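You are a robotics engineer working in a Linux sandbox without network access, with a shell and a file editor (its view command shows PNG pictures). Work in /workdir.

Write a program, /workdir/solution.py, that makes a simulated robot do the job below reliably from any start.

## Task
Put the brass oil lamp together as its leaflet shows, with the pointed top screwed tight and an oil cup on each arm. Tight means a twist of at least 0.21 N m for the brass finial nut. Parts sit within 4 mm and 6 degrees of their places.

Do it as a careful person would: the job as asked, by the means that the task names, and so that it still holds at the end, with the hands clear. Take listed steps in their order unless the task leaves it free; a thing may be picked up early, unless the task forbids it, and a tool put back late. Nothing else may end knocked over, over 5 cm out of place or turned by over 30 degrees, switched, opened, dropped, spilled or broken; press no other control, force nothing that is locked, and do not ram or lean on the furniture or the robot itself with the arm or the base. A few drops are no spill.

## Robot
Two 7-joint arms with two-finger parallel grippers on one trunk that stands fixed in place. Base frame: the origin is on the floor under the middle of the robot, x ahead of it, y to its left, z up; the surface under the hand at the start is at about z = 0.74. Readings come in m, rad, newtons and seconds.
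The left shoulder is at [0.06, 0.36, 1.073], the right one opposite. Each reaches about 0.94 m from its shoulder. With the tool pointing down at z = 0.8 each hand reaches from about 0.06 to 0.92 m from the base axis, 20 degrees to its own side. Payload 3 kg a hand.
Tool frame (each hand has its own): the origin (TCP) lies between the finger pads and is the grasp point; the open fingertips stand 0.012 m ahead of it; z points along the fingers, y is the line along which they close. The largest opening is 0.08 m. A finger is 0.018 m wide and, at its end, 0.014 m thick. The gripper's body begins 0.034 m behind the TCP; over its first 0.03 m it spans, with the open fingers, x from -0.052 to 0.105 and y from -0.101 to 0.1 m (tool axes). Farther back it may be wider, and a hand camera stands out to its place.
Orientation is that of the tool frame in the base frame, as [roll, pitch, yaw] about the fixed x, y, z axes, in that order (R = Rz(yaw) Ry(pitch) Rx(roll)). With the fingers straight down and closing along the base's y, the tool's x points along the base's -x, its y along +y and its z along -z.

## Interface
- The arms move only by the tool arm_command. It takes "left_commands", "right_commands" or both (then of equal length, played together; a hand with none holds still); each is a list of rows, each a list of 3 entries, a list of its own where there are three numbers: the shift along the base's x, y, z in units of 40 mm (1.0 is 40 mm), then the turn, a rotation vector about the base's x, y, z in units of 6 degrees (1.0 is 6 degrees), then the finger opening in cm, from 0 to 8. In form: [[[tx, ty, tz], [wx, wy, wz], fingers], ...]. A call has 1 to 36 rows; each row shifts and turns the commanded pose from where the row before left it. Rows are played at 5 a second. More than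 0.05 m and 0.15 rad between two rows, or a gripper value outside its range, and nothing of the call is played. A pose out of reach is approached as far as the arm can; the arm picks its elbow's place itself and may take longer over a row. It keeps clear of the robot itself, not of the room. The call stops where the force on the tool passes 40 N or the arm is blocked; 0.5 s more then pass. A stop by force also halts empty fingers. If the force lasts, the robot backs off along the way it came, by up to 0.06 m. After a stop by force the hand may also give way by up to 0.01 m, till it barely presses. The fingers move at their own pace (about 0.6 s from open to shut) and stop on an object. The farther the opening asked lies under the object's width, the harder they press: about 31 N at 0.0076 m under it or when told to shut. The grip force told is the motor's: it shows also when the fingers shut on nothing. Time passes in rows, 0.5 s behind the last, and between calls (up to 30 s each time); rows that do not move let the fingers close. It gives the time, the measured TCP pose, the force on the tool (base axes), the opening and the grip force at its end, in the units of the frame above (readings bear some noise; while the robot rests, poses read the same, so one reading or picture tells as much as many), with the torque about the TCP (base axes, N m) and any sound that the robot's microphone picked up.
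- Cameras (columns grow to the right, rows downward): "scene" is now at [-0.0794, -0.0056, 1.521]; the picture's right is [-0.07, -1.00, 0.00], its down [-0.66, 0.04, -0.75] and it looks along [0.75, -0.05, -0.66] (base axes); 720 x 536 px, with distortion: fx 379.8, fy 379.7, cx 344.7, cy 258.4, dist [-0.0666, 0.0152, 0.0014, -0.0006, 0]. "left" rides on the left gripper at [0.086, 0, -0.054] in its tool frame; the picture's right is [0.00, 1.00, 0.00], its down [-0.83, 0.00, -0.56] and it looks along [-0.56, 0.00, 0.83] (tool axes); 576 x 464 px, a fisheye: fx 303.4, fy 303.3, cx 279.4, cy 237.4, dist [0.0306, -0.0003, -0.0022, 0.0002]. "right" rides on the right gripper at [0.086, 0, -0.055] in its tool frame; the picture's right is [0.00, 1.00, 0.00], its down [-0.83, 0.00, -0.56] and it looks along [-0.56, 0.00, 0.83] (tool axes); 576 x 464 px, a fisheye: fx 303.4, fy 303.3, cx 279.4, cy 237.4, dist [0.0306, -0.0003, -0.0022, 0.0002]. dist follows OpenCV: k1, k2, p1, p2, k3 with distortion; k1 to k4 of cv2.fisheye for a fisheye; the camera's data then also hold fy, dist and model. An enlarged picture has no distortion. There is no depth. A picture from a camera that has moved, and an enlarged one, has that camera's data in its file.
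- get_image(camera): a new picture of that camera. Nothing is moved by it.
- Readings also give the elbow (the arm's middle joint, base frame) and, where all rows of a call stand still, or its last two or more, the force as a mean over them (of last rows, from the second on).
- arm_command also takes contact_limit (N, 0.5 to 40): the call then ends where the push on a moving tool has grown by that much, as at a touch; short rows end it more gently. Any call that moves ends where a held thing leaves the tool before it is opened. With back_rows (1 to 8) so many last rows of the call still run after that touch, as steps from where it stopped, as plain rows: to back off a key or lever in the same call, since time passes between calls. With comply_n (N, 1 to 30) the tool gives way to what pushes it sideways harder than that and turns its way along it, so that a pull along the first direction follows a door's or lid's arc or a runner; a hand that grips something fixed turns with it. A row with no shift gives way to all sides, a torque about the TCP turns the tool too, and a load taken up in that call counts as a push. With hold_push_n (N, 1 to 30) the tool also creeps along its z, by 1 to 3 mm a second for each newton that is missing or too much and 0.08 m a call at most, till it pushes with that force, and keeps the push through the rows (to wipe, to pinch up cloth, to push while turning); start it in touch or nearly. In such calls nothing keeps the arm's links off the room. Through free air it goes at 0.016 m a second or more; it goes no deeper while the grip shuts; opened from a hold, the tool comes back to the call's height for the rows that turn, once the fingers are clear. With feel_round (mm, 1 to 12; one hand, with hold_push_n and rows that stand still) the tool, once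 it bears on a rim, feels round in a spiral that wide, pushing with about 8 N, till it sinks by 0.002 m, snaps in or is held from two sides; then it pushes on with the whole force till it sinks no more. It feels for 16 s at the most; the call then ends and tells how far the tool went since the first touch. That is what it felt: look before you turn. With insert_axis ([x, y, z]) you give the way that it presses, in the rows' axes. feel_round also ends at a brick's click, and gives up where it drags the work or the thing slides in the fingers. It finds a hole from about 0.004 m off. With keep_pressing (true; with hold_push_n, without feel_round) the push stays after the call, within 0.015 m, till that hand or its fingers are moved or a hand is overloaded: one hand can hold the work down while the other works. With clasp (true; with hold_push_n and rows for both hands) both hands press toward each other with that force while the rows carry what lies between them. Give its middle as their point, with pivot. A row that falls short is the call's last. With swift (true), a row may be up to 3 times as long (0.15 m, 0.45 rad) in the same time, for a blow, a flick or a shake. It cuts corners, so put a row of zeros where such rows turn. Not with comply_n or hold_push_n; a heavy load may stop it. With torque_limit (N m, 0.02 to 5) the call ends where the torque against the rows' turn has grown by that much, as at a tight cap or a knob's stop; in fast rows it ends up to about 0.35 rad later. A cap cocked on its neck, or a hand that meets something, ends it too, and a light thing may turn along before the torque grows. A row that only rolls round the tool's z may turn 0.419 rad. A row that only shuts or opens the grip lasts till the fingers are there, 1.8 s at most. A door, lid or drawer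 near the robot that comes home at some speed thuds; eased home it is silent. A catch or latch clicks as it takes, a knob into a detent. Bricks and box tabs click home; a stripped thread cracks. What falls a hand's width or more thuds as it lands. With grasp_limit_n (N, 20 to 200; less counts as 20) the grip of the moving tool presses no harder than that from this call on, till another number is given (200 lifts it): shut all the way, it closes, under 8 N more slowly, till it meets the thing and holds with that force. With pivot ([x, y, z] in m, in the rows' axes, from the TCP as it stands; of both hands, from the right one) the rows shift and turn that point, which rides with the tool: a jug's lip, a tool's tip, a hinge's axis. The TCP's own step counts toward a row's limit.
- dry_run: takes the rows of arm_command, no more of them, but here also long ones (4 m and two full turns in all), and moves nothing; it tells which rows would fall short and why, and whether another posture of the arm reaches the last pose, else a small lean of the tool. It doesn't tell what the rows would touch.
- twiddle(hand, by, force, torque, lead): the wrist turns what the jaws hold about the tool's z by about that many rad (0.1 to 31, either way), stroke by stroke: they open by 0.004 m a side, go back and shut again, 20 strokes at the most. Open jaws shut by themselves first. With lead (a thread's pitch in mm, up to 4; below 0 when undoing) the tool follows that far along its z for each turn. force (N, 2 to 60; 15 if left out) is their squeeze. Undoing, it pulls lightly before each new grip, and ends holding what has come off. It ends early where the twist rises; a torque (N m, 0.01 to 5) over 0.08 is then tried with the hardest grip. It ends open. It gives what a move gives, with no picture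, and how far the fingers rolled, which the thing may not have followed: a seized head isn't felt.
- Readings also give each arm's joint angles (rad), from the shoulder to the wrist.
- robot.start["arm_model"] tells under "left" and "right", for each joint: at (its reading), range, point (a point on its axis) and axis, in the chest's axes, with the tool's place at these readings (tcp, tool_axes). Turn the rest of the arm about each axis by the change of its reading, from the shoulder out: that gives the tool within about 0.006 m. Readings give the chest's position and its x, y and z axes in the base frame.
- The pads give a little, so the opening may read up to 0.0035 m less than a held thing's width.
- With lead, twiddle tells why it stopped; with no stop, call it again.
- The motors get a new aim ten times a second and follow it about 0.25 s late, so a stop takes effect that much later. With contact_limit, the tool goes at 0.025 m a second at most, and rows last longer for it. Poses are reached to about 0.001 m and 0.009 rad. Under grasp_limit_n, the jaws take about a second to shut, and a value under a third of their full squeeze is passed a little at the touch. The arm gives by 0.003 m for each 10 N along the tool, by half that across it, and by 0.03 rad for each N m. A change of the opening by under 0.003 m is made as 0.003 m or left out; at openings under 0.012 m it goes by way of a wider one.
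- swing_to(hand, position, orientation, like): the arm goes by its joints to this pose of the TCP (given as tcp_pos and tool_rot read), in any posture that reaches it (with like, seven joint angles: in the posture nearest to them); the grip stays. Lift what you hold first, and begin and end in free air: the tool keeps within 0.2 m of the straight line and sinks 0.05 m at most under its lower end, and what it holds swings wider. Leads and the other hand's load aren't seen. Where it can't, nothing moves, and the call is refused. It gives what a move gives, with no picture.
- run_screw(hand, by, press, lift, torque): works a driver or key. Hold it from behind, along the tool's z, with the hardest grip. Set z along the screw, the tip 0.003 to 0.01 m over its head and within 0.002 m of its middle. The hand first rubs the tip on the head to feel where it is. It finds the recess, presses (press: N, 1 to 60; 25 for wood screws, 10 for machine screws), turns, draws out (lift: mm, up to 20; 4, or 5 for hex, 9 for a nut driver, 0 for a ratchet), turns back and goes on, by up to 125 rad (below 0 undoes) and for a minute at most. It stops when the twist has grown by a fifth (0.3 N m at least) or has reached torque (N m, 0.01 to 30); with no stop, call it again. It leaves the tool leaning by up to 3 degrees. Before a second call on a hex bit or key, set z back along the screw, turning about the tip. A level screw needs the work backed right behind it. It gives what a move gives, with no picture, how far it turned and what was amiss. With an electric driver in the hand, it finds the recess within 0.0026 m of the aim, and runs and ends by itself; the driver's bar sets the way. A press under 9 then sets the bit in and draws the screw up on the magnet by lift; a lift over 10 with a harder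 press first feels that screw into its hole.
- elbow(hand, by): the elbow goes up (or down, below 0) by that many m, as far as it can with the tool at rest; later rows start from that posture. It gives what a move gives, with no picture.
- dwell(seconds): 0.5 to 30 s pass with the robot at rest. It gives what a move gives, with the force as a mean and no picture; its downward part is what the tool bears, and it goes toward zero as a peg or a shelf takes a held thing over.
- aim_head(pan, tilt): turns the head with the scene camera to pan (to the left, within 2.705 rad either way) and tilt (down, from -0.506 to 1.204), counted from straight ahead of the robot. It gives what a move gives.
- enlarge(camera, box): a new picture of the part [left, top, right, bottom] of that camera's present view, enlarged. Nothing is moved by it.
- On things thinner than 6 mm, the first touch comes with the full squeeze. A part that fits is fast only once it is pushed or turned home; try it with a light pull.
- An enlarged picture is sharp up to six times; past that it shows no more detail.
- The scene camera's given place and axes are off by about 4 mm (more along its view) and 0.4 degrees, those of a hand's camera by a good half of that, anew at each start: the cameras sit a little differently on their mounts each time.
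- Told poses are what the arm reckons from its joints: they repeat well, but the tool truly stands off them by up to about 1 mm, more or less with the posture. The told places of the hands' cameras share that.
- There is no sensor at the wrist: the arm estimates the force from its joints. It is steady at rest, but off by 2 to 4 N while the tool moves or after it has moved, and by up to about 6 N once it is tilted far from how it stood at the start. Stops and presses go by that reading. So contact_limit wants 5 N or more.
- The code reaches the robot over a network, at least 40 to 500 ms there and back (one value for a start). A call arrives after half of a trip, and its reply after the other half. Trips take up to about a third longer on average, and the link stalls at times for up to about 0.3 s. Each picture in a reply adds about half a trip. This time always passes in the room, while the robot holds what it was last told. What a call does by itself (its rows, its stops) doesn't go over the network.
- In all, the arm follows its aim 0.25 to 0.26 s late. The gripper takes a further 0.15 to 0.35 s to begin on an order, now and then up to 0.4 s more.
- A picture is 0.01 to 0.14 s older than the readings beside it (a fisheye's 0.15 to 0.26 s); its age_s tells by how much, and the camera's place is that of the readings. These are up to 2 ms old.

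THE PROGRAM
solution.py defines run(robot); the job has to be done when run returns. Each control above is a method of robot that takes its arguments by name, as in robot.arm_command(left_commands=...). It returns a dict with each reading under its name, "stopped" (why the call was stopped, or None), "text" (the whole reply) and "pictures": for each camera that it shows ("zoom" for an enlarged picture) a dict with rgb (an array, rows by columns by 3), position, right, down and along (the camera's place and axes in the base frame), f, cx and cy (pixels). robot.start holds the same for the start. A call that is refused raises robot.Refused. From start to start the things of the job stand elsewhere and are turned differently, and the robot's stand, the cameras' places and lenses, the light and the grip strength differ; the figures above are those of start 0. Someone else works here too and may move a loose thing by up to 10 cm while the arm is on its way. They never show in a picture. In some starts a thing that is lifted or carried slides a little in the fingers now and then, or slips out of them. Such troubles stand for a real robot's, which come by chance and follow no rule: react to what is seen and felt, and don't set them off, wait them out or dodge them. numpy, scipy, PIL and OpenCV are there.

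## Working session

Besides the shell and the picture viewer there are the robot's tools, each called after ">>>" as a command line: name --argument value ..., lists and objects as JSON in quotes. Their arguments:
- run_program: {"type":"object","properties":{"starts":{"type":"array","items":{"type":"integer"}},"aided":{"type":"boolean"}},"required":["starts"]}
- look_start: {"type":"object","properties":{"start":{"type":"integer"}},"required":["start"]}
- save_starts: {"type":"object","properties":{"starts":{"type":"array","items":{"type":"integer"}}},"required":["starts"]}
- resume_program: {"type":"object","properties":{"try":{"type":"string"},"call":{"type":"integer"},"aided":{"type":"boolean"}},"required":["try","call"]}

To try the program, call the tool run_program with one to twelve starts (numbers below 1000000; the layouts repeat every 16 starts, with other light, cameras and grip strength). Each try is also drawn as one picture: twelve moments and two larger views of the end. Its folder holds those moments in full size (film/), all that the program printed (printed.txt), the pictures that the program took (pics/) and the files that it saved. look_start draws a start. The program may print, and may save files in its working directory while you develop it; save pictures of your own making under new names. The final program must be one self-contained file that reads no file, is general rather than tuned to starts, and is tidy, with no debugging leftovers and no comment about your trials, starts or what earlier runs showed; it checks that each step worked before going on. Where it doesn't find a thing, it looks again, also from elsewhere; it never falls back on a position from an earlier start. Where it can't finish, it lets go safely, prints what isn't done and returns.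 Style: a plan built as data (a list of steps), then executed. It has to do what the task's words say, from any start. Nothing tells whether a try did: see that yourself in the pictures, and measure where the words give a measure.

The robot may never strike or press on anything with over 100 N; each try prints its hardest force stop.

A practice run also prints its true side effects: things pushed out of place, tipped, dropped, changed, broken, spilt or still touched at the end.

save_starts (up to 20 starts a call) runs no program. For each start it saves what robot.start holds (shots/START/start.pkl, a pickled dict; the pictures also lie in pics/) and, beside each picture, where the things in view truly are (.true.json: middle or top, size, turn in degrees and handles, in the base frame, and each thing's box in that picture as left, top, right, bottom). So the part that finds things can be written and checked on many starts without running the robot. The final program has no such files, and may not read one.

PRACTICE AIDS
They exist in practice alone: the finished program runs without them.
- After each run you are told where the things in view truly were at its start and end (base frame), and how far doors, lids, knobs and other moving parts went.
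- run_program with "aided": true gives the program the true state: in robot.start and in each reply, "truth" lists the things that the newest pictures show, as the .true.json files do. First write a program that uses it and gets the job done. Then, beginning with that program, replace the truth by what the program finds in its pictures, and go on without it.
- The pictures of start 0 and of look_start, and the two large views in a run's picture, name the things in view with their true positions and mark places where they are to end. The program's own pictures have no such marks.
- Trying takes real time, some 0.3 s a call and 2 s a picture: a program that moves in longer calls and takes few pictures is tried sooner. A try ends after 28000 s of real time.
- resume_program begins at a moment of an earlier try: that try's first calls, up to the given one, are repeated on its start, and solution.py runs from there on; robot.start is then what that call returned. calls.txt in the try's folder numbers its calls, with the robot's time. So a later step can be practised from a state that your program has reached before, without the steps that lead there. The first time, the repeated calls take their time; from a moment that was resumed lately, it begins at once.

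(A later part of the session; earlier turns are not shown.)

```bash
cd /workdir; cat w/src/80_skills*
```

```text
# ------------------------------------------------------------------ the work

TIGHT_TORQUE = 0.21     # N m
TORQUE_MARGIN = 0.035
HIDDEN = 0.025          # a part that the lamp hinders by this much can hardly be taken
# Where a part is tried on the rod or in a socket, one try after another: forward and to the left.
NUDGES = np.array([0 * X, 0 * X, -X, X, Y, -Y]) * 2.5 * MM


class Workshop:
    """The robot at its table, and all that it can do there."""

    def __init__(self, robot):
        self.link = Link(robot)
        self.head, self.room = Head(self.link), Room()
        self.hands = [Hand(self.link, side) for side in ("left", "right")]
        self.inspected = False

    # -- looking

    def park(self, *hands):
        for hand in hands:
            if length(hand.stance - hand.berth) > 0.03:
                hand.travel(hand.berth, self.room)
            hand.untwist()

    def go(self, hand, stance):
        self.park(*(other for other in self.hands if other is not hand))
        if hand.twist > 90 * DEG and not hand.held:
            self.park(hand)
        hand.travel(stance, self.room)

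    def survey(self, wanted=None):
        """With the arms out of the way, look over the lamp and the whole table."""
        room = self.room
        self.park(*self.hands)
        overview = self.head.overview()
        first, lamp_seen = room.lamp is None, False
        if not first:
            around = room.lamp.place + grid([-0.16, 0.16], [-0.18, 0.18], [0, 0.2])
            view = self.head.close_up(overview, around)
            lamp_seen = room.lamp.sight(view)
            if lamp_seen:
                room.lamp.review(view)
        for sides in ([-0.13, 0.52], [-0.62, 0.03]):
            half = grid([0.55, 1.1], sides, [TABLE_Z, TABLE_Z + 0.06])
            view = self.head.close_up(overview, np.vstack([half, [0.3, 0, TABLE_Z]]))
            lamp_seen = first or lamp_seen or room.lamp.sight(view, reach=0.22)
            room.update(view, wanted=wanted)
        room.spots, room.fixed = furniture(overview, room.loose + room.built)
        if first:
            misfit = room.misfit([hand.first_view for hand in self.hands])
            self.head.offset += misfit
            room.shift(misfit)
        if not lamp_seen:
            raise Setback("the lamp is not to be seen standing on the table")

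    def search(self, found, kind):
        """Look with the head, then with the hands from several places, until something is found."""
        wanted = None if kind is FOOT else kind
        if not found():
            self.survey(wanted)
        for x, y in ((0.66, 0.28), (0.76, 0.12), (0.62, -0.06), (0.42, 0.1)):
            for hand in self.hands:
                if not found():
                    place = np.array([x, -y * hand.inward, 1.08])
                    self.go(hand, stances_at(place, hand.bearing(place), -4 * DEG))
                    self.look_about(hand, place, wanted, 0.55)
        if not found():
            raise Setback(f"the {kind.name} is nowhere to be seen")
        return found()

    def find_foot(self):
        self.search(lambda: self.room.lamp, FOOT)

    def look_about(self, hand, place, wanted, radius=0.14):
        """Take note of the parts that a hand's camera shows around a place."""
        return self.room.update(hand.look(), lambda points: length(points - place) < radius, wanted)

    def look_at_lamp(self, hand):
        """Take a picture of the lamp; returns it, or None if the lamp turns out to have moved."""
        lamp, view = self.room.lamp, hand.look()
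        before = carry(lamp.pose, X * ARM_LENGTH), lamp.place
        if not lamp.sight(view):
            self.survey()
            return None
        shift = length(np.subtract(before, (carry(lamp.pose, X * ARM_LENGTH), lamp.place))).max()
        return view if shift < 0.012 else None

    def inspect(self):
        self.survey()
        self.inspected = len(self.room.lamp.cups) == len(SOCKETS)

    # -- taking parts

    def reach_for(self, grasp, ways):
        """Bring the fingers to a part; returns the grasp as a closer look has corrected it, or
        None if that look calls for another plan."""
        hand, room, expected = grasp.hand, self.room, grasp.thing
        hand.opening = grasp.opening
        self.go(hand, backed_off(grasp.stance))
        found = self.look_about(hand, expected.middle, expected.kind)
        same = [thing for thing in found if thing.kind is expected.kind
                and length(thing.middle - expected.middle) < 0.025]
        if not same and expected in room.loose:
            room.loose.remove(expected)
        alike = [(new.cost + turn / (4 * DEG), new) for thing in same for new in ways(hand, room, thing)
                 if (turn := length(wrap(new.stance[3:] - grasp.stance[3:]))) < 17 * DEG]
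        if not alike:
            return None
        grasp = min(alike, key=lambda option: option[0])[1]
        hand.move(backed_off(grasp.stance, 0.05))
        hand.feel(grasp.stance)
        if hand.short_of(grasp.stance) > 5 * MM:
            raise Setback(f"the fingers met something on their way to the {expected.kind.name}")
        room.loose.remove(grasp.thing)
        return grasp

    @staticmethod
    def grip(grasp):
        hand, kind = grasp.hand, grasp.thing.kind
        hand.shut()
        if not 3 * MM < hand.gap < grasp.opening - 0.012:
            raise Setback(f"the fingers did not get hold of the {kind.name}")
        held = in_hand(grasp.thing, hand.tool)
        held = turned(held, rot(between(held[:3, 2], held[:3, 2] * [1, 0, 1])), PAD)
        hand.held = Thing(kind, shifted(held, -held[1, 3] * Y))

    def lift(self, hand):
        """Raise the held part, away from the table's edge, and look at it."""
        raised = moved(hand.stance, Z * 0.018)
        ends = moved(raised, Z * 0.03 + 0.025 * spun(X, YAWS[::2, 0]))
        strain, space = hand.assess(ends, self.room.obstacles(), hand.gap, hand.load)
        costs = strain + 20 * ramp(space, 0.03, -0.02) ** 2 + 5 * self.room.brink(ends)
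        end = cheapest(ends, costs, f"lift the {hand.held.kind.name}")
        hand.move(raised, end, pace=0.008, slop=0.02)
        hand.see_load(hand.look())

    @staticmethod
    def let_go(hand, spare=SPARE_OPENING):
        hand.open(hand.gap + spare)
        distances = np.array([0.065, 0.05, 0.035, 0.02])
        retreats = backed_off(hand.stance, distances[:, None])
        reachable = np.isfinite(hand.posture(retreats)[0]) | (distances == distances[-1])
        hand.move(retreats[reachable][0], slop=0.03)

    def set_down(self, hand):
        """Put the held part on the table, and see how it has come to lie."""
        kind = hand.held.kind
        own_job = kind is not CUP and hand.distance(self.room.lamp.place) < 0.86
        stance = cheapest(*table_places(hand, self.room, hand if own_job else self.lamp_hand),
                          f"put the {kind.name} down")
        self.go(hand, moved(stance, Z * 0.04))
        hand.feel(stance, force=6)
        self.let_go(hand, 2 * SPARE_OPENING)
        self.look_about(hand, stance[:3], kind)

    def draw_nearer(self, grasp):
        """Slide a part over the table, pinched or under the fingertips, to where it is handier."""
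        hand, thing, room = grasp.hand, grasp.thing, self.room
        if grasp.opening:
            self.grip(grasp)
        else:
            hand.feel(moved(hand.stance, Z * -4 * MM), force=6, pace=CREEPING)
        ways = spun(X, hand.bearing(hand.stance) + YAWS[:, 0])
        shifts = ways * np.linspace(0.02, 0.09, 6)[:, None, None]
        tracks = moved(hand.stance, shifts + Z * (2 * MM if hand.held else -1.2 * MM))
        obstacles = room.obstacles(keep=lambda points: thing.shape.distance(points) > 4 * MM)
        load = thing.shape.placed(inverse(hand.tool))
        costs = hand.cost(tracks, obstacles, hand.gap + SPARE_OPENING, load)
        brink, space = room.brink(thing.middle + shifts), room.elbow_room(thing.middle + shifts)
        possible = np.isfinite(np.cumsum(costs, 0)) & (brink < max(0.7, room.brink(thing.middle)))
        costs += (60 * np.maximum(hand.distance(tracks), EASY_REACH) + 2 * brink
                  + 3 * ramp(space - thing.kind.radius, 0.07, 0) ** 2)
        end = cheapest(tracks, np.where(possible, costs, np.inf), f"slide the {thing.kind.name} free")
        hand.feel(end, force=14)
        self.let_go(hand, 2 * SPARE_OPENING * bool(hand.held))
        self.look_about(hand, end[:3], thing.kind)

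    def rate_grasps(self, thing):
        """All grasps of a part with their costs: to take it to its place, and to regrasp it."""
        direct, indirect, places = [], [], socket_places if thing.kind is CUP else rod_places
        for hand in self.hands:
            options = grasps(hand, self.room, thing)
            if options:
                placing = places(hand, self.room, thing.kind, PLACING_TILTS)[1]
                placing = np.minimum(placing.reshape(-1, len(PLACING_TILTS)).min(0), 1e3)
            for grasp in options:
                tilt = grasp.upright_tilt
                direct.append((grasp.cost + np.interp(tilt, PLACING_TILTS, placing, 1e3, 1e3), grasp))
                lean = abs(tilt - np.clip(tilt, -45 * DEG, 33 * DEG))
                indirect.append((grasp.cost + lean / (4 * DEG), grasp))
        return [option for option in direct if option[0] < 60], indirect

    def pick_up(self, options):
        """Lift a part in the best of some rated grasps; returns the hand, or None if it has moved."""
        chosen = min(options, key=lambda option: option[0])[1]
        try:
            if grasp := self.reach_for(chosen, grasps):
                self.grip(grasp)
                self.lift(grasp.hand)
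        except Setback:
            self.room.mishaps.append(chosen.stance)
            raise
        return grasp and grasp.hand

    def rearrange(self, things, options):
        """Put or slide one of some parts to a better place; returns whether any is within reach."""
        if options:
            if hand := self.pick_up(options):
                self.set_down(hand)
            return True
        pinches = [grasp for hand in self.hands for thing in things
                   for grasp in fingertip_grasps(hand, self.room, thing)]
        chosen = min(pinches, key=lambda pinch: pinch.cost, default=None)
        if chosen and (grasp := self.reach_for(chosen, fingertip_grasps)):
            self.draw_nearer(grasp)
        return bool(pinches)

    def fetch(self, kind):
        """Take a part in a grasp that suits one of its places, regrasping it if need be."""
        def lying_about():
            things = [thing for thing in self.room.loose if thing.kind is kind]
            if kind is CUP:
                return sorted(things, key=lambda cup: -self.lamp_hand.distance(cup.middle))
            return sorted(things, key=lambda thing: -thing.support)[:1]

        for _ in range(8):
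            things, direct, indirect = self.search(lying_about, kind), [], []
            for thing in things:
                if not direct:
                    direct, more = self.rate_grasps(thing)
                    indirect = indirect or more
            if direct:
                if hand := self.pick_up(direct):
                    return hand
            elif (indirect and not things[0].upright) or not self.make_way(things[0]):
                if not self.rearrange(things, indirect):
                    raise Setback(f"the {kind.name} is out of reach")
        raise Setback(f"no grasp of the {kind.name} suits its place")

    # -- the lamp's place

    @property
    def lamp_hand(self):
        return min(self.hands, key=lambda hand: hand.distance(self.room.lamp.place))

    def stretch(self, places):
        """How far the nearer hand has to reach to places; the one beside the cups is preferred."""
        cups = [thing.middle for thing in self.room.loose if thing.kind is CUP] or [self.room.lamp.place]
        beside, other = sorted(self.hands, key=lambda hand: hand.distance(np.mean(cups, 0)))
        return np.minimum(beside.distance(places), other.distance(places) + 0.022)

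    def awkwardness(self, places, wanted):
        """By how much a lamp at these places is too far off, or in the way, for the work left."""
        stretch = self.stretch(places)
        total = (0.7 * np.maximum(stretch - 0.7, 0) + 2 * np.maximum(stretch - 0.73, 0)
                 + sum(np.maximum(hand.distance(places) - 0.81, 0) for hand in self.hands)
                 + 0.03 * self.room.brink(places))
        for thing in self.room.loose:
            by = hindrance(self.hands, self.room, thing, places)
            if thing is wanted:
                total += 4 * by + 15 * np.maximum(by - HIDDEN / 2, 0)
            total += (0.15 if needs_swivel(thing.kind) else 0.7) * by
        return total

    def better_stands(self, wanted):
        """Some handier places to which the lamp can go in a straight line, the best one first."""
        room, here = self.room, self.room.lamp.place
        spots = np.vstack([here, room.spots[length(room.spots - here) < 0.2]])
        tracks = here + (spots - here) * np.linspace(0, 1, 12)[:, None, None]
        space = room.elbow_room(tracks, lamp=False) - FOOT.radius
        costs = self.awkwardness(spots, wanted) + 0.13 * length(spots - here)
        gain = costs[0] - costs - 0.01 * ramp(space[-1], 0.04, 0.01)
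        worthwhile = (gain > 0.008) & (space.min(0) > min(0.012, space[0, 0] - MM))
        return spots[worthwhile][np.argsort(-gain[worthwhile])][:48:4]

    def lamp_move(self, wanted=None):
        """The hand, its stance and the goal for drawing the lamp to a handier place; or None."""
        room, lamp = self.room, self.room.lamp
        for goal in self.better_stands(wanted) if BRACKET not in lamp.stack else []:
            grips = {hand: lamp_grips(hand, room, goal - lamp.place) for hand in self.hands}
            hand = min(self.hands, key=lambda hand: grips[hand][1].min())
            if np.isfinite(grips[hand][1]).any():
                return hand, cheapest(*grips[hand], "move the lamp"), goal
        return None

    def make_way(self, wanted):
        """Draw the lamp out of the way of a wanted part; returns whether there is a better place."""
        if move := self.lamp_move(wanted):
            self.room.lamp.settled = False
            self.draw_lamp(*move)
        return bool(move)

    def bring_out_hidden(self):
        """Work at freeing a part that the lamp would hide at its goal; False if there is none."""
        room, lamp = self.room, self.room.lamp
        for thing in [thing for thing in room.loose if thing.kind not in lamp.stack
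                      and hindrance(self.hands, room, thing, lamp.goal[None])[0] > HIDDEN]:
            options = self.rate_grasps(thing)[1]
            if (not options and self.make_way(thing)) or self.rearrange([thing], options):
                return True
        return False

    def settle_lamp(self):
        """Stand the lamp within easy reach; with the bracket on, it cannot be moved any more."""
        lamp = self.room.lamp
        for rounds_left in range(5, -1, -1):
            move = self.lamp_move()
            lamp.goal = move[-1] if move else lamp.place
            if not (rounds_left and self.bring_out_hidden()):
                break
        lamp.settled = not move or self.draw_lamp(*move)

    def draw_lamp(self, hand, stance, goal):
        """Take the lamp by its waist and slide it to a goal; returns False if it was not there."""
        lamp, hand.opening = self.room.lamp, WAIST_OPENING
        self.go(hand, backed_off(stance))
        if self.look_at_lamp(hand) is None:
            return False
        stance = stances_at(lamp.place + Z * WAIST, *stance[3:])
        hand.feel(stance)
        if hand.short_of(stance) > 5 * MM:
            raise Setback("the fingers met something on their way to the lamp")
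        hand.shut()
        if abs(hand.gap - 2 * (VASE if VASE in lamp.stack else ROD).radius) > 6 * MM:
            raise Setback("the fingers did not get hold of the lamp")
        hand.feel(moved(stance, goal - lamp.place), force=20)
        lamp.pose = shifted(lamp.pose, (hand.stance - stance)[:3] * [1, 1, 0])
        self.let_go(hand, WAIST_OPENING - hand.gap)
        self.look_at_lamp(hand)
        return True

    # -- building

    def rod_bearing(self, hand, view):
        """The level direction across the line of sight, as long as the sighting is trusted, and
        the rod's coordinate along it; None if neither rod nor lamp is seen in its place."""
        lamp = self.room.lamp
        hand.see_load(view)
        across = unit(np.cross(Z, lamp.tip - view.eye))
        cover = hand.load.placed(hand.tool) + combined(lamp.things[1:])
        offset = rod_offset(view, lamp.tip, across, cover)
        if offset is not None:
            return np.r_[across, across @ lamp.tip + offset]
        return 0.3 * np.r_[across, across @ lamp.tip] if lamp.sight(view, reach=0.01) else None

    def line_up_on_rod(self, hand, nudge):
        """Bring the held part's bore over the rod's tip; returns False if the lamp has moved."""
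        room, lamp, kind = self.room, self.room.lamp, hand.held.kind
        stances, costs = rod_places(hand, room, kind, upright_tilt(hand.held.pose)[None])
        if kind.symmetry:
            # The bracket is turned so that even its farthest socket is well within reach.
            turns = (tool_at(stances) @ hand.held.pose)[..., :3, :3]
            sockets = carry(frame(lamp.place, turns), SOCKETS[:, :3, 3])
            costs = costs + 300 * self.stretch(sockets).max(-1)
        above = cheapest(stances, costs, f"put the {kind.name} on the rod")

        # The rod is sighted from both sides and from in front, which gives its distance too.
        asides = moved(above, grid([-0.03], [0.07, -0.07], [0.012]) @ about(Z, above[3]).T)
        asides = asides[np.isfinite(hand.cost(asides, room.obstacles(), hand.gap, hand.load))]
        first, *others = *sorted(asides, key=hand.short_of), above
        self.go(hand, first)
        hand.rest(1)
        view = self.look_at_lamp(hand)
        if view is None:
            return False
        bearings = [self.rod_bearing(hand, view)]
        for stance in [*others[:-1], self.over(hand, lamp.tip, above[3])]:
            hand.move(stance)
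            hand.rest(1)
            bearings.append(self.rod_bearing(hand, hand.look()))
        if any(bearing is None for bearing in bearings):
            return False
        across, coordinates = np.array(bearings)[:, :3], np.array(bearings)[:, 3]
        shift = np.linalg.solve(across.T @ across + 0.01 * np.eye(3),
                                across.T @ (coordinates - across @ lamp.tip))
        lamp.pose = shifted(lamp.pose, shift)
        hand.move(self.over(hand, lamp.tip + about(Z, above[3]) @ nudge, above[3]))
        return True

    @staticmethod
    def over(hand, target, yaw):
        """The stance that holds the part upright, its lower end just above a target."""
        return bringing(hand.held.pose[:3, 3], target + Z * HOVER, yaw, upright_tilt(hand.held.pose))

    @staticmethod
    def ease_down(hand, z, slop):
        """Lower a part along the rod, jiggling it where it catches; returns whether it got down."""
        goal, shares = at_height(hand.stance, z), np.linspace(0, 1, 9)
        for radius in np.array([0, 1.5, 2.2, 3]) * MM:
            if hand.stance[2] < z + slop:
                break
            if radius:
                circle = radius * spun(X, 2 * np.pi * shares) - np.outer(1 + shares, Z * MM)
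                hand.feel(*moved(at_height(goal, hand.stance[2]), circle), force=15)
            hand.feel(goal, force=8)
        return hand.stance[2] < z + slop

    def slide_down(self, hand):
        """Swivel the hand to the side of the threaded part, and bring that down to its seat."""
        kind, (yaw, tilt) = hand.held.kind, hand.stance[3:]
        pose, pivot = hand.tool @ hand.held.pose, carry(hand.held.pose, Z * hand.held.kind.bearing_z)
        tilts = np.r_[np.linspace(tilt, SIDE_TILT + DEG, 5)[1:], SIDE_TILT]
        hand.held = None        # from here on the rod guides the part, even if it slips
        hand.feel(*bringing(pivot, carry(hand.tool, pivot), yaw, tilts), force=15, pace=0.008)
        if hand.gap > kind.width / 2:
            stances, costs = descents(hand, self.room, kind, yaw)
            lowest = cheapest(stances, np.minimum(costs, 1e3 - stances[..., 2]), "lower the part")[2]
            seated = hand.stance[2] - pose[2, 3] + self.room.lamp.part(kind).pose[2, 3]
            self.ease_down(hand, max(seated + MM, lowest), 8 * MM)

    def thread(self, kind):
        """Put a part onto the rod and see that it sits in its place."""
        lamp, hand = self.room.lamp, self.fetch(kind)
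        seat = lamp.part(kind).pose[2, 3]
        for nudge in NUDGES:
            if not self.line_up_on_rod(hand, nudge):
                continue
            above = hand.stance
            on_tip = above[2] - HOVER
            lowest = max(lamp.tip[2] - (24 * MM if needs_swivel(kind) else DEEPEST),
                         on_tip - (lamp.tip[2] - seat) - 2 * MM)
            hand.feel(at_height(above, lowest), force=7, pace=CREEPING)
            if on_tip - hand.stance[2] > 2.3 * MM and self.ease_down(hand, lowest, 4.3 * MM):
                break
            hand.move(above, slop=0.02)
        else:
            raise Setback(f"the {kind.name} does not go onto the rod")
        spin = (hand.tool @ hand.held.pose)[:2, 0]
        if needs_swivel(kind):
            self.slide_down(hand)
        if kind.symmetry:
            lamp.pose = frame(lamp.place, about(Z, np.arctan2(spin[1], spin[0])))
        self.let_go(hand, kind.width + SPARE_OPENING - hand.gap)
        if lamp.evidence(hand.look(), lamp.part(kind)) < 0.4:
            raise Setback(f"the {kind.name} is not seen in its place")
        lamp.stack.append(kind)

    @staticmethod
    def twist_held(hand):
        """Turn the finial a little further; returns the torque that it then holds against."""
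        hand.shut()
        hand.play(np.zeros((4, 3)), np.tile(Z * -11 * DEG / 4, (4, 1)))
        gripped = hand.reading("ft_torque")[2]
        hand.open(FINIAL.width + 0.012)
        hand.rest()
        return gripped - hand.reading("ft_torque")[2]

    def screw_tight(self):
        """Run the finial down its thread, then tighten it until it bears the torque asked for."""
        lamp, hand = self.room.lamp, self.lamp_hand
        hand.opening = FINIAL.width + SPARE_OPENING
        yaw = hand.bearing(lamp.place) + hand.mid_yaw / 2
        self.go(hand, backed_off(stances_at(lamp.tip + Z * 0.02, yaw, 12 * DEG), 0.05))
        view = self.look_at_lamp(hand)
        if view is None:
            raise Setback("the lamp has moved")
        finial, support = max((fit(view, FINIAL, shifted(lamp.pose @ SEATS[FINIAL], Z * rise),
                                   (1.5, 1.5, 2, 0, 0, 0), combined(lamp.things[:-1]))
                               for rise in (0, THREAD_LENGTH)), key=lambda match: match[1])
        if support < 0.3:
            raise Setback("the finial is not seen on the rod")
        stance = stances_at(carry(finial, Z * (FINIAL.grip_z + MM)), yaw, 0)
        hand.move(backed_off(stance, 0.025))
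        hand.feel(stance)
        for _ in range(4):
            if self.link("twiddle", hand=hand.name, by=16, lead=THREAD_PITCH_MM,
                         torque=TIGHT_TORQUE + 2 * TORQUE_MARGIN)["stopped"]:
                break
        hand.open(FINIAL.width + 0.012)
        hand.move(stances_at(hand.stance, yaw + 55 * DEG, 0), pace=BRISK)
        # The fingers ride over the nut's corners, so only some twists meet its full resistance.
        firm_twists = itertools.accumulate(int(self.twist_held(hand) > TIGHT_TORQUE + TORQUE_MARGIN)
                                           for _ in range(12))
        tight = 2 in firm_twists
        hand.move(backed_off(hand.stance, 0.03), backed_off(hand.stance + [0, 0, 0, 0, 12 * DEG]))
        lamp.finial_rise = 0
        view = self.look_at_lamp(hand)
        if not tight or (view and lamp.evidence(view, lamp.part(FINIAL)) < 0.3):
            raise Setback("the finial is not tight yet")
        lamp.tight = True

    def fit_cup(self):
        """Put one cup into a free socket and see that it sits there."""
        room, lamp, hand = self.room, self.room.lamp, self.fetch(CUP)
        for nudge in NUDGES:
            above = cheapest(*socket_places(hand, room, CUP, upright_tilt(hand.held.pose)[None]),
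                             "put the cup in a socket")
            socket = min(range(len(SOCKETS)),
                         key=lambda index: length(lamp.cup(index).middle - above[:3]))
            self.go(hand, backed_off(above, 0.02))
            hand.rest(1)
            view = self.look_at_lamp(hand)
            if view is None:
                continue
            hand.see_load(view)
            seat = lamp.cup(socket).pose[:3, 3]
            above = self.over(hand, seat + Z * 11 * MM + about(Z, above[3]) @ nudge, above[3])
            hand.move(above)
            hand.feel(moved(above, Z * -(HOVER + 15 * MM)), force=6, pace=CREEPING)
            if 7.5 * MM < above[2] - hand.stance[2] - HOVER < 14.3 * MM:
                break
            hand.move(above, slop=0.02)
        else:
            raise Setback("the cup does not go into its socket")
        self.let_go(hand, 0.012)
        if lamp.evidence(hand.look(), lamp.cup(socket)) < 0.4:
            raise Setback("the cup is not seen in its socket")
        lamp.cups.add(socket)

    # -- after a setback

    def stand_back(self):
        """Put down whatever is held, open the hands and take them out of the way."""
        for hand in self.hands:
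            if hand.held:
                self.set_down(hand)
            elif length(hand.stance - hand.berth) > 0.03:
                hand.open(max(hand.gap + 0.01, 0.05))
                if hand.assess(hand.stance[None], self.room.obstacles(), hand.gap)[1] < 0.025:
                    hand.move(backed_off(hand.stance, 0.05), slop=0.05)
        self.park(*self.hands)
```

View /workdir/runs/033_start5010/film.png

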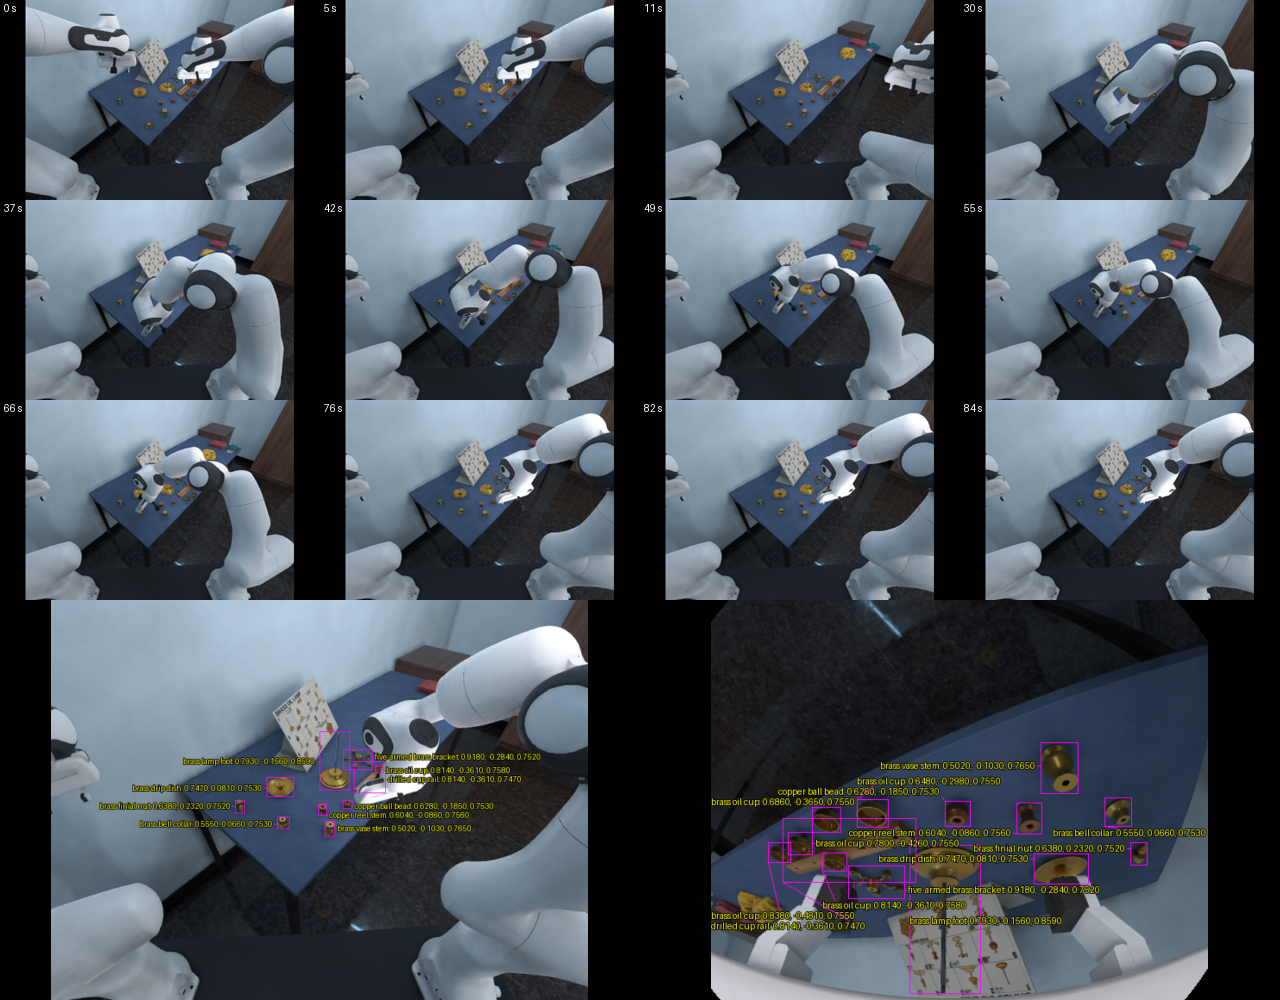

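```bash
cd /workdir; cat w/src/90_plan*; cat w/build.sh; cat w/lg.sh; ls w
```

```text
# ------------------------------------------------------------------ the plan

@dataclass(frozen=True)
class Step:
    goal: str
    action: Callable[[Workshop], None]
    done: Callable[[Workshop], bool]


def on_lamp(test):
    return lambda shop: shop.room.lamp is not None and test(shop.room.lamp)


def threading(kind):
    return Step(f"put the {kind.name} on the rod", lambda shop: shop.thread(kind),
                on_lamp(lambda lamp: kind in lamp.stack))


def fitting_cup(number):
    return Step(f"put oil cup {number} on its arm", Workshop.fit_cup,
                on_lamp(lambda lamp: len(lamp.cups) >= number))


PLAN = [
    Step("find the lamp's foot", Workshop.find_foot, on_lamp(lambda lamp: True)),
    threading(COLLAR),
    threading(DISH),
    threading(VASE),
    threading(BEAD),
    Step("draw the lamp within easy reach", Workshop.settle_lamp,
         on_lamp(lambda lamp: lamp.settled or BRACKET in lamp.stack)),
    threading(BRACKET),
    threading(REEL),
    threading(FINIAL),
    Step("screw the finial tight", Workshop.screw_tight, on_lamp(lambda lamp: lamp.tight)),
    *(fitting_cup(number) for number in range(1, len(SOCKETS) + 1)),
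    Step("stand back and check the lamp", Workshop.inspect, lambda shop: shop.inspected),
]
TRIES_PER_STEP = 6
TROUBLES = (Setback, ValueError, IndexError, RuntimeError, cv2.error)   # the latter from odd pictures


def run(robot):
    shop, tries, unsure = Workshop(robot), Counter(), False
    while pending := [step for step in PLAN if not step.done(shop)]:
        step = pending[0]
        if tries[step] >= TRIES_PER_STEP:
            break
        try:
            if unsure:
                shop.stand_back()
                shop.survey()
                unsure = False
            else:
                print(f"Next: {step.goal}.")
                tries[step] += 1
                step.action(shop)
        except TROUBLES as setback:
            print(f"Setback: {setback}.")
            tries[step] += unsure
            unsure = True
    if pending:
        with suppress(*TROUBLES):
            shop.stand_back()
        print("Not done: " + "; ".join(step.goal for step in pending) + ".")
    else:
        print("The lamp is assembled.")
#!/bin/bash
# build.sh -> w/lib.py ; build.sh dev ['extra python'] -> solution.py with logging ; build.sh final -> clean solution.py
cd /workdir && cat w/src/*.py > w/lib.py
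[ "$1" = dev ] && { cat w/lib.py w/debug.py > solution.py; echo "$2" >> solution.py; }
[ "$1" = final ] && cp w/lib.py solution.py
python3 -c "import sys; sys.path.insert(0,'w'); import lib"
#!/bin/bash
# lg.sh RUN pattern before after
grep -v "   stopped: stopped in row .* changed by" /workdir/runs/$1/log.txt | grep -E -B${3:-3} -A${4:-0} "$2" | sed 's/  */ /g' | cut -c1-${5:-165}
a.png
base0.py
build.sh
debug.py
dv.py
e.py
e1.py
e2.py
e3.py
e4.py
e5.py
e6.py
e7.py
ed.py
h.py
lg.sh
lib.py
mk.sh
mm.py
mock.py
mont.py
ms.sh
nw.py
o1.txt
o2.txt
optshape.py
rail.py
rect.py
rs.sh
sc0.png
sc1.png
sc2.png
sc3.png
src
src_bak28
st.py
t.py
t1.py
t2.py
t3.py
t4.py
t5.py
t_detect.py
tl.py
tl2.py
tp.py
tpall.sh
tr.py
x1.py
z0.png
z1.png
```

```bash
cd /workdir; cp solution.py w/final_033.py; cat w/debug.py; w/build.sh dev 'TROUBLES=(Setback,)
PLAN=PLAN[:2]'
```

```text
# ======== DEV ONLY
import pickle, time, traceback, functools
np.set_printoptions(suppress=True, precision=3, linewidth=200)
_G = dict(link=None, pics=[], log=open('log.txt', 'w'), shop=None, truth=[])
_NAMES = {'foot': FOOT, 'collar': COLLAR, 'dish': DISH, 'vase': VASE, 'bead': BEAD, 'bracket': BRACKET, 'reel': REEL, 'finial': FINIAL, 'oil cup': CUP}
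def _log(*a):
    print('%6.1f c%d p%d' % (_G['link'].readings['time_s'] if _G['link'] else 0, _G.get('n', 0), len(_G['pics']) - 1), *a, file=_G['log'], flush=True)
def _st(s): return '(%.4f %.4f %.4f y%.0f t%.1f)' % (*s[:3], s[3] / DEG, s[4] / DEG)
def _err(kind, pose):
    T = [t for t in _G['truth'] if any(k in t['name'] and v is kind for k, v in _NAMES.items())]
    m = carry(pose, Z * .119 if kind is FOOT else Z * .015 if kind is CUP else kind.middle)
    if not T: return ''
    t = min(T, key=lambda t: length(t['centre'] - m)); return 'ERR %s tt %s' % (((m - t['centre']) / MM).round(1), t['tilt'])
def _wrap(cls, name, after):
    f = getattr(cls, name)
    def g(*a, **k):
        try: r = f(*a, **k)
        except Setback as e:
            if not getattr(e, 'seen', 0): e.seen = 1; _log('SETBACK in', name, e)
            raise
        after(r, *a, **k); return r
    setattr(cls, name, g)
def _call(r, link, control, **k):
    _G['link'] = link; _G['n'] = _G.get('n', 0) + 1
    if control in ('get_image', 'enlarge'):
        p = dict(r['pictures']['zoom' if control == 'enlarge' else k['camera']]); p['cam'] = k['camera']; _G['truth'] = r.get('truth', [])
        p['tag'] = '/'.join([f.name for f in traceback.extract_stack() if f.name not in ('g', '_call', 'look', '__call__', '<lambda>')][-2:])
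        p['state'] = {a: b for a, b in link.readings.items() if a not in ('pictures', 'arm_model')}
        s = _G['shop']; L = s.room.lamp
        p['lamp'] = L and (L.pose, [x.name for x in L.stack], set(L.cups), L.finial_rise, L.tight); p['loose'] = [(t.kind.name, t.pose, t.support) for t in s.room.loose]
        p['held'] = {h.name: h.held and (h.held.kind.name, h.held.pose) for h in s.hands}; p['room'] = (s.room.spots, s.room.fixed); p['offset'] = s.head.offset.copy(); p['call'] = _G['n']
        _G['pics'].append(p)
    if r['stopped'] and 'as much as was asked' not in r['stopped']: _log('   stopped:', r['stopped'][:150])
    if control in ('elbow', 'swing_to'): _log('  ', control.upper(), k['hand'], k.get('by', ''), np.round(link.readings[k['hand'] + '_joint angles'], 1))
    for l in r['text'].split('\n'):
        if 'heard' in l or 'out of reach' in l or (control == 'twiddle' and not l.startswith(('left', 'right', 'chest', 'head', 'time'))): _log('   TXT', l[:250])
_wrap(Link, '__call__', _call)
def _mv(r, h, s, pace, **k):
    _log('  TOUCH' if r else '  move', h.name[0], _st(h.stance), 'off', ((h.stance - s[-1])[:3] / MM).round(1), 'F', h.reading('contact_force'), 'gap', h.gap, *(['q', h.reading('joint angles').round(1)] if pace == BRISK else []))
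_wrap(Hand, 'follow', _mv)
_wrap(Hand, 'shut', lambda r, h: _log('  shut', h.gap, h.reading('grip_force'), h.reading('contact_force')))
_wrap(Hand, 'see_load', lambda r, h, v: _log('  load', h.held.kind.name, 'sup %.2f' % h.held.support, 'padin', (carry(inverse(h.held.pose), PAD) / MM).round(1), 'uptilt %.1f' % (upright_tilt(h.held.pose) / DEG), _err(h.held.kind, h.tool @ h.held.pose)))
_wrap(Lamp, 'sight', lambda r, L, v, **k: _log('  sight', r, L.place.round(4), 'yaw %.1f' % (np.arctan2(L.pose[1, 0], L.pose[0, 0]) / DEG), 'sup %.2f' % fit(v, combined(L.things).placed(inverse(L.pose)), L.pose, (1, 1, 0, 0, 0, 0))[1], _err(FOOT, L.pose)))
_wrap(Lamp, 'evidence', lambda r, L, v, t: _log('  evidence', t.kind.name, '%.2f' % r, _err(t.kind, t.pose)))
_wrap(Room, 'update', lambda r, *a, **k: _log('  found', '; '.join('%s%s %s %.2f' % (t.kind.name, '' if t.upright else '(z%.1f az%.0f)' % (t.pose[2, 2], np.arctan2(t.pose[1, 2], t.pose[0, 2]) / DEG), t.middle[:2], t.support) for t in r)))
_wrap(Room, 'misfit', lambda r, *a: _log('  misfit', r))
for _n in ('twist_held', 'better_stands'): _wrap(Workshop, _n, lambda r, *a, _n=_n: _log(' ', _n, str(r).replace('\n', '')))
Workshop.twist_held = staticmethod(Workshop.twist_held)
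_wrap(Workshop, 'line_up_on_rod', lambda r, s, h, n: _log('  lined up', r, s.room.lamp.place.round(4), _err(FOOT, s.room.lamp.pose)))
def _before(cls, name, txt):
    f = getattr(cls, name)
    def g(*a, **k):
        _log(name.upper().replace('REACH_FOR', 'PICK'), txt(*a, **k)); return f(*a, **k)
    setattr(cls, name, g)
_before(Workshop, 'reach_for', lambda s, g, *a: '%s %s %s cost %.1f' % (g.thing.kind.name, g.hand.name, _st(g.stance), g.cost))
for _n in ('survey', 'set_down', 'draw_nearer', 'stand_back', 'slide_down', 'draw_lamp'): _before(Workshop, _n, lambda *a: '')
_rb = rod_offset
def rod_offset(*a):
    r = _rb(*a); _log('  bearing', r and '%.1f' % (r / MM)); return r
_init = Workshop.__init__
def _init2(s, robot):
    _G['shop'] = s
    if RESUME:
        real = robot.start; first = pickle.load(open('/workdir/runs/%s/start.pkl' % RESUME[0], 'rb'))
        class R:
            start = first
            def __getattr__(_, n): return getattr(robot, n)
        _init(s, R()); s.link.readings.update(real)
        p = pickle.load(open('/workdir/runs/%s/p.pkl' % RESUME[0], 'rb'))[RESUME[1]]; K = {k.name: k for k in KINDS}
        L = s.room.lamp = Lamp(p['lamp'][0]); L.stack = [K[n] for n in p['lamp'][1]]; L.cups, L.finial_rise, L.tight = p['lamp'][2:]
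        s.room.loose = [Thing(K[n], a, b) for n, a, b in p['loose']]; s.room.spots, s.room.fixed = p['room']; s.head.offset = p['offset']
    else:
        _init(s, robot); pickle.dump(dict(robot.start), open('start.pkl', 'wb'))
    _G['link'] = s.link; [setattr(h, 'opening', h.gap) for h in s.hands if RESUME]; _log('mount', [(h.mount / MM).round(1) for h in s.hands])
Workshop.__init__ = _init2
_print = print
def print(*a, **k):
    if 'file' not in k:
        _log('##', *a)
        if str(a[0]).startswith('Next'): return
    _print(*a, **k)
_run = run
def run(robot):
    t0 = time.time()
    try: _run(robot)
    except Exception: print(traceback.format_exc()[-900:])
    finally:
        pickle.dump(_G['pics'], open('p.pkl', 'wb')); _log('real', time.time() - t0, 'cpu', time.process_time())
RESUME = None

# deliberate drops, to exercise the recovery
DROP_P = 0; DROP_KINDS = None
_rng = np.random.default_rng(); _dropped = Counter(); _due = {}
_lift = Workshop.lift
def _lift2(s, h):
    k = h.held.kind
    _due.clear()
    if _rng.random() < DROP_P and _dropped[k] < (3 if k is CUP else 1) and (DROP_KINDS is None or k in DROP_KINDS): _due[h.name] = int(_rng.integers(6, 24))
    return _lift(s, h)
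Workshop.lift = _lift2
_play = Hand.play
def _play2(h, shifts, turns, **o):
    if h.held and h.name in _due and not o:
        n = _due[h.name]; _due[h.name] -= len(shifts)
        if n < min(len(shifts), 33):
            del _due[h.name]; k = h.held.kind; _dropped[k] += 1
            rows = [[(a / 0.04).tolist(), (b / (6 * DEG)).tolist(), 0 if i < n else 100 * h.gap + 0.7] for i, (a, b) in enumerate(zip(shifts, turns))][:n + 3]
            h.link('arm_command', **{h.name + '_commands': rows}); h.held = None; h.rest()
            _log('DROPPED', k.name, _st(h.stance)); _print('DROP', k.name)
            raise Setback('dropped')
    return _play(h, shifts, turns, **o)
Hand.play = _play2
```

>>> run_program --starts '[5010]'

```text
start 5010: the program ran to its end; ended at 65 s after 35 calls; force stops 0; side effects: none; picture: runs/034_start5010/film.png
truly, at the start (base frame, m): brass lamp foot middle [0.793, -0.156, 0.859], turned 135.0 degrees; brass bell collar middle [0.413, 0.009, 0.753], turned 126.0 degrees; brass drip dish middle [0.747, 0.081, 0.753], turned 55.0 degrees; brass vase stem middle [0.502, -0.103, 0.765], turned 166.0 degrees; copper ball bead middle [0.628, -0.185, 0.753], turned -16.0 degrees; five-armed brass bracket middle [0.918, -0.284, 0.752], turned 64.0 degrees; copper reel stem middle [0.604, -0.086, 0.756], turned 130.0 degrees; brass oil cup middle [0.78, -0.426, 0.755], turned -119.0 degrees; brass oil cup middle [0.686, -0.365, 0.755], turned 15.0 degrees; brass oil cup middle [0.814, -0.361, 0.758], turned -135.0 degrees; brass oil cup middle [0.648, -0.298, 0.755], turned -70.0 degrees; brass oil cup middle [0.838, -0.481, 0.755], turned 16.0 degrees; brass finial nut middle [0.638, 0.232, 0.752], turned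 135.0 degrees; drilled cup rail middle [0.814, -0.361, 0.747], turned -45.0 degrees
truly, at the end (base frame, m): brass lamp foot middle [0.793, -0.156, 0.859], turned 135.0 degrees; brass bell collar middle [0.561, 0.012, 0.753], turned 68.0 degrees; brass drip dish middle [0.747, 0.081, 0.753], turned 55.0 degrees; brass vase stem middle [0.502, -0.103, 0.765], turned 166.0 degrees; copper ball bead middle [0.628, -0.185, 0.753], turned -16.0 degrees; five-armed brass bracket middle [0.918, -0.284, 0.752], turned 64.0 degrees; copper reel stem middle [0.604, -0.086, 0.756], turned 130.0 degrees; brass oil cup middle [0.78, -0.426, 0.755], turned -119.0 degrees; brass oil cup middle [0.686, -0.365, 0.755], turned 15.0 degrees; brass oil cup middle [0.814, -0.361, 0.758], turned -135.0 degrees; brass oil cup middle [0.648, -0.298, 0.755], turned -70.0 degrees; brass oil cup middle [0.838, -0.481, 0.755], turned 16.0 degrees; brass finial nut middle [0.638, 0.232, 0.752], turned 135.0 degrees; drilled cup rail middle [0.814, -0.361, 0.747], turned -45.0 degrees
Setback: the right hand fell short of its place.
Setback: the bell collar slipped out of the fingers.
Setback: the right hand fell short of its place.
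Setback: the right hand fell short of its place.
Setback: the right hand fell short of its place.
Setback: the right hand fell short of its place.
Not done: put the bell collar on the rod.
```

```bash
cd /workdir; cut -c1-220 runs/034_start5010/log.txt
```

```text
   0.0 c0 p-1 mount [array([-2.7, -0.5, -1.7]), array([-0.3, -0.4,  0.5])]
   0.0 c0 p-1 ## Next: find the lamp's foot.
   0.0 c0 p-1 SURVEY 
   4.1 c1 p-1   move l (0.3603 0.5594 1.0801 y30 t-0.1) off [ 0.3 -0.6  0.1] F [-0.6  0.9 -0.3] gap 0.0799 q [-0.2 -0.6 -0.3  2.6 -0.2  1.2  0.1]
   5.1 c2 p-1    ELBOW left 0.016197169180899078 [-0.2 -0.6 -0.3  2.6 -0.2  1.1  0.1]
   6.2 c3 p-1    SWING_TO left  [-0.5 -0.6 -0.1  2.6 -0.1  1.1 -0. ]
   9.7 c4 p-1   move r (0.3592 -0.5597 1.0794 y-30 t-0.1) off [-0.8  0.3 -0.6] F [ 2.5 -0.5  0.6] gap 0.0799 q [-0.3 -0.6 -0.3  2.6 -0.2  1.1  0.1]
  10.8 c5 p-1    SWING_TO right  [-0.5 -0.6 -0.1  2.6 -0.   1.1 -0. ]
  11.9 c8 p1   found drip dish [0.738 0.071] 0.75; bell collar [0.406 0.001] 0.78; vase stem [ 0.496 -0.111] 0.81; finial(z-0.3 az-160) [0.629 0.222] 0.72; reel stem [ 0.597 -0.094] 0.79
  11.9 c9 p2   found drip dish [0.738 0.071] 0.75; oil cup [ 0.808 -0.371] 0.46; oil cup [ 0.678 -0.374] 0.75; oil cup [ 0.64  -0.306] 0.73; oil cup [ 0.771 -0.435] 0.68; oil cup [ 0.829 -0.49 ] 0.69; bell collar [0.406 
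  11.9 c9 p2   misfit [0.008 0.008 0.   ]
  11.9 c9 p2 ## Next: put the bell collar on the rod.
  11.9 c9 p2 PICK bell collar right (0.4163 0.0127 0.7670 y60 t24.0) cost 0.4
  28.8 c10 p2   move r (0.4020 -0.0104 0.8262 y60 t24.0) off [-1.  -0.2 -0.2] F [ 0.8 -0.5  1.1] gap 0.0469 q [ 0.6  0.4  0.4  2.4  1.8 -0.1 -1.9]
  28.8 c11 p3   found bell collar [0.414 0.009] 0.77
  32.0 c12 p3   move r (0.4059 -0.0048 0.8127 y60 t24.0) off [ 0.3 -0.3 -0. ] F [ 1.4  0.  -0.2] gap 0.0469
  35.2 c13 p3   move r (0.4159 0.0133 0.7671 y60 t24.0) off [0.1 0.2 0. ] F [ 2.3  1.2 -0.6] gap 0.0469
  37.3 c14 p3   shut 0.0241 39.7 [ 2.3  1.  -0.6]
  39.7 c15 p3   move r (0.4375 0.0259 0.8152 y60 t24.0) off [-0.1  0.1  0.1] F [ 1.2  0.4 -2.7] gap 0.0241
  39.7 c16 p4   load bell collar sup 0.95 padin [ 2.9  3.7 26.4] uptilt 24.0 
  41.0 c17 p4    ELBOW right 0.044873853741042684 [ 0.2  0.7  0.8  2.1  1.8 -0.4 -2.2]
  41.0 c17 p4    TXT right hand out of reach, approached as far as the arm can: row 1
  43.0 c18 p4    TXT right hand out of reach, approached as far as the arm can: row 7 (row 7: joint 5, 6 at its end (1 is at the shoulder); short by 0.034 m and 0.017 rad)
  43.0 c18 p4   move r (0.5669 -0.0460 0.9145 y53 t24.0) off [-155.1   83.8 -115.5] F [ 2.   0.1 -2.1] gap 0.0241 q [ 0.1  0.6  0.6  1.6  2.9 -0.6 -3.4]
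  43.0 c18 p4 SETBACK in line_up_on_rod the right hand fell short of its place
  43.0 c18 p4 ## Setback: the right hand fell short of its place.
  43.0 c18 p4 STAND_BACK 
  43.0 c18 p4 SET_DOWN 
  45.4 c19 p4    ELBOW right 0.07844592390319848 [ 0.1  0.6  0.6  1.6  2.9 -0.6 -3.4]
  45.4 c19 p4    TXT right hand out of reach, approached as far as the arm can: row 1
  47.4 c20 p4    stopped: stopped in row 7 (right hand): the held thing left the tool; the commanded pose is now the measured one
  47.4 c20 p4    TXT heard: thud
  47.4 c20 p4 SETBACK in follow the bell collar slipped out of the fingers
  47.4 c20 p4 ## Setback: the bell collar slipped out of the fingers.
  47.4 c20 p4 STAND_BACK 
  50.2 c22 p4    ELBOW right 0.09094948207822683 [ 0.3  0.8  0.5  1.5  2.8 -0.5 -3.3]
  50.2 c22 p4    TXT right hand out of reach, approached as far as the arm can: row 1
  52.6 c23 p4    TXT right hand out of reach, approached as far as the arm can: row 9 (row 9: joint 5, 6 at its end (1 is at the shoulder); short by 0.011 m and 0.035 rad)
  52.6 c23 p4   move r (0.4796 -0.2128 0.9452 y22 t15.3) off [ 119.6  347.2 -134.8] F [ 1.5 -1.  -0.7] gap 0.0496 q [-0.3  0.2  0.7  2.2  2.9 -0.6 -2.9]
  52.6 c23 p4 ## Setback: the right hand fell short of its place.
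  52.6 c23 p4 STAND_BACK 
  54.7 c25 p4    ELBOW right 0.04064784652527131 [-0.3  0.2  0.7  2.2  2.9 -0.6 -2.9]
  54.7 c25 p4    TXT right hand out of reach, approached as far as the arm can: row 1
  55.7 c26 p4    TXT right hand out of reach, approached as far as the arm can: row 2 (row 2: joint 5, 6 at its end (1 is at the shoulder); short by 0.024 m and 0.07 rad)
  55.7 c26 p4   move r (0.4772 -0.2214 0.9493 y20 t15.7) off [ 117.2  338.6 -130.7] F [ 0.8  0.  -1.1] gap 0.0595 q [-0.4  0.2  0.8  2.2  2.9 -0.6 -2.9]
  55.7 c26 p4 ## Setback: the right hand fell short of its place.
  55.7 c26 p4 STAND_BACK 
  58.0 c28 p4    ELBOW right 0.03829235441393996 [-0.4  0.2  0.8  2.2  2.9 -0.6 -2.9]
  58.0 c28 p4    TXT right hand out of reach, approached as far as the arm can: row 1
  59.0 c29 p4    TXT right hand out of reach, approached as far as the arm can: row 2 (row 2: joint 5, 6 at its end (1 is at the shoulder); short by 0.024 m and 0.07 rad)
  59.0 c29 p4   move r (0.4739 -0.2305 0.9545 y19 t16.0) off [ 113.9  329.5 -125.5] F [ 1.6  0.  -0.1] gap 0.0697 q [-0.5  0.2  0.8  2.2  2.9 -0.6 -2.9]
  59.0 c29 p4 ## Setback: the right hand fell short of its place.
  59.0 c29 p4 STAND_BACK 
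  61.1 c31 p4    ELBOW right 0.03448395882463528 [-0.5  0.2  0.8  2.2  2.9 -0.6 -2.9]
  61.1 c31 p4    TXT right hand out of reach, approached as far as the arm can: row 1
  61.9 c32 p4    TXT right hand out of reach, approached as far as the arm can: row 1 (row 1: joint 5, 6 at its end (1 is at the shoulder); short by 0.006 m and 0.017 rad)
  61.9 c32 p4   move r (0.4721 -0.2340 0.9555 y18 t16.0) off [ 112.1  326.  -124.5] F [-0.3  0.8 -0.7] gap 0.0796 q [-0.5  0.2  0.9  2.2  2.9 -0.6 -2.9]
  61.9 c32 p4 ## Setback: the right hand fell short of its place.
  61.9 c32 p4 STAND_BACK 
  63.8 c34 p4    ELBOW right 0.033701594291510865 [-0.5  0.2  0.9  2.2  2.9 -0.6 -2.9]
  63.8 c34 p4    TXT right hand out of reach, approached as far as the arm can: row 1
  64.6 c35 p4    TXT right hand out of reach, approached as far as the arm can: row 1 (row 1: joint 5, 6 at its end (1 is at the shoulder); short by 0.008 m and 0.017 rad)
  64.6 c35 p4   move r (0.4710 -0.2364 0.9559 y18 t15.9) off [ 111.   323.6 -124.1] F [ 0.9  0.6 -0.4] gap 0.0796 q [-0.5  0.2  0.9  2.2  2.9 -0.6 -2.9]
  64.6 c35 p4 ## Not done: put the bell collar on the rod.
  64.6 c35 p4 real 59.23936367034912 cpu 14.20748506
```

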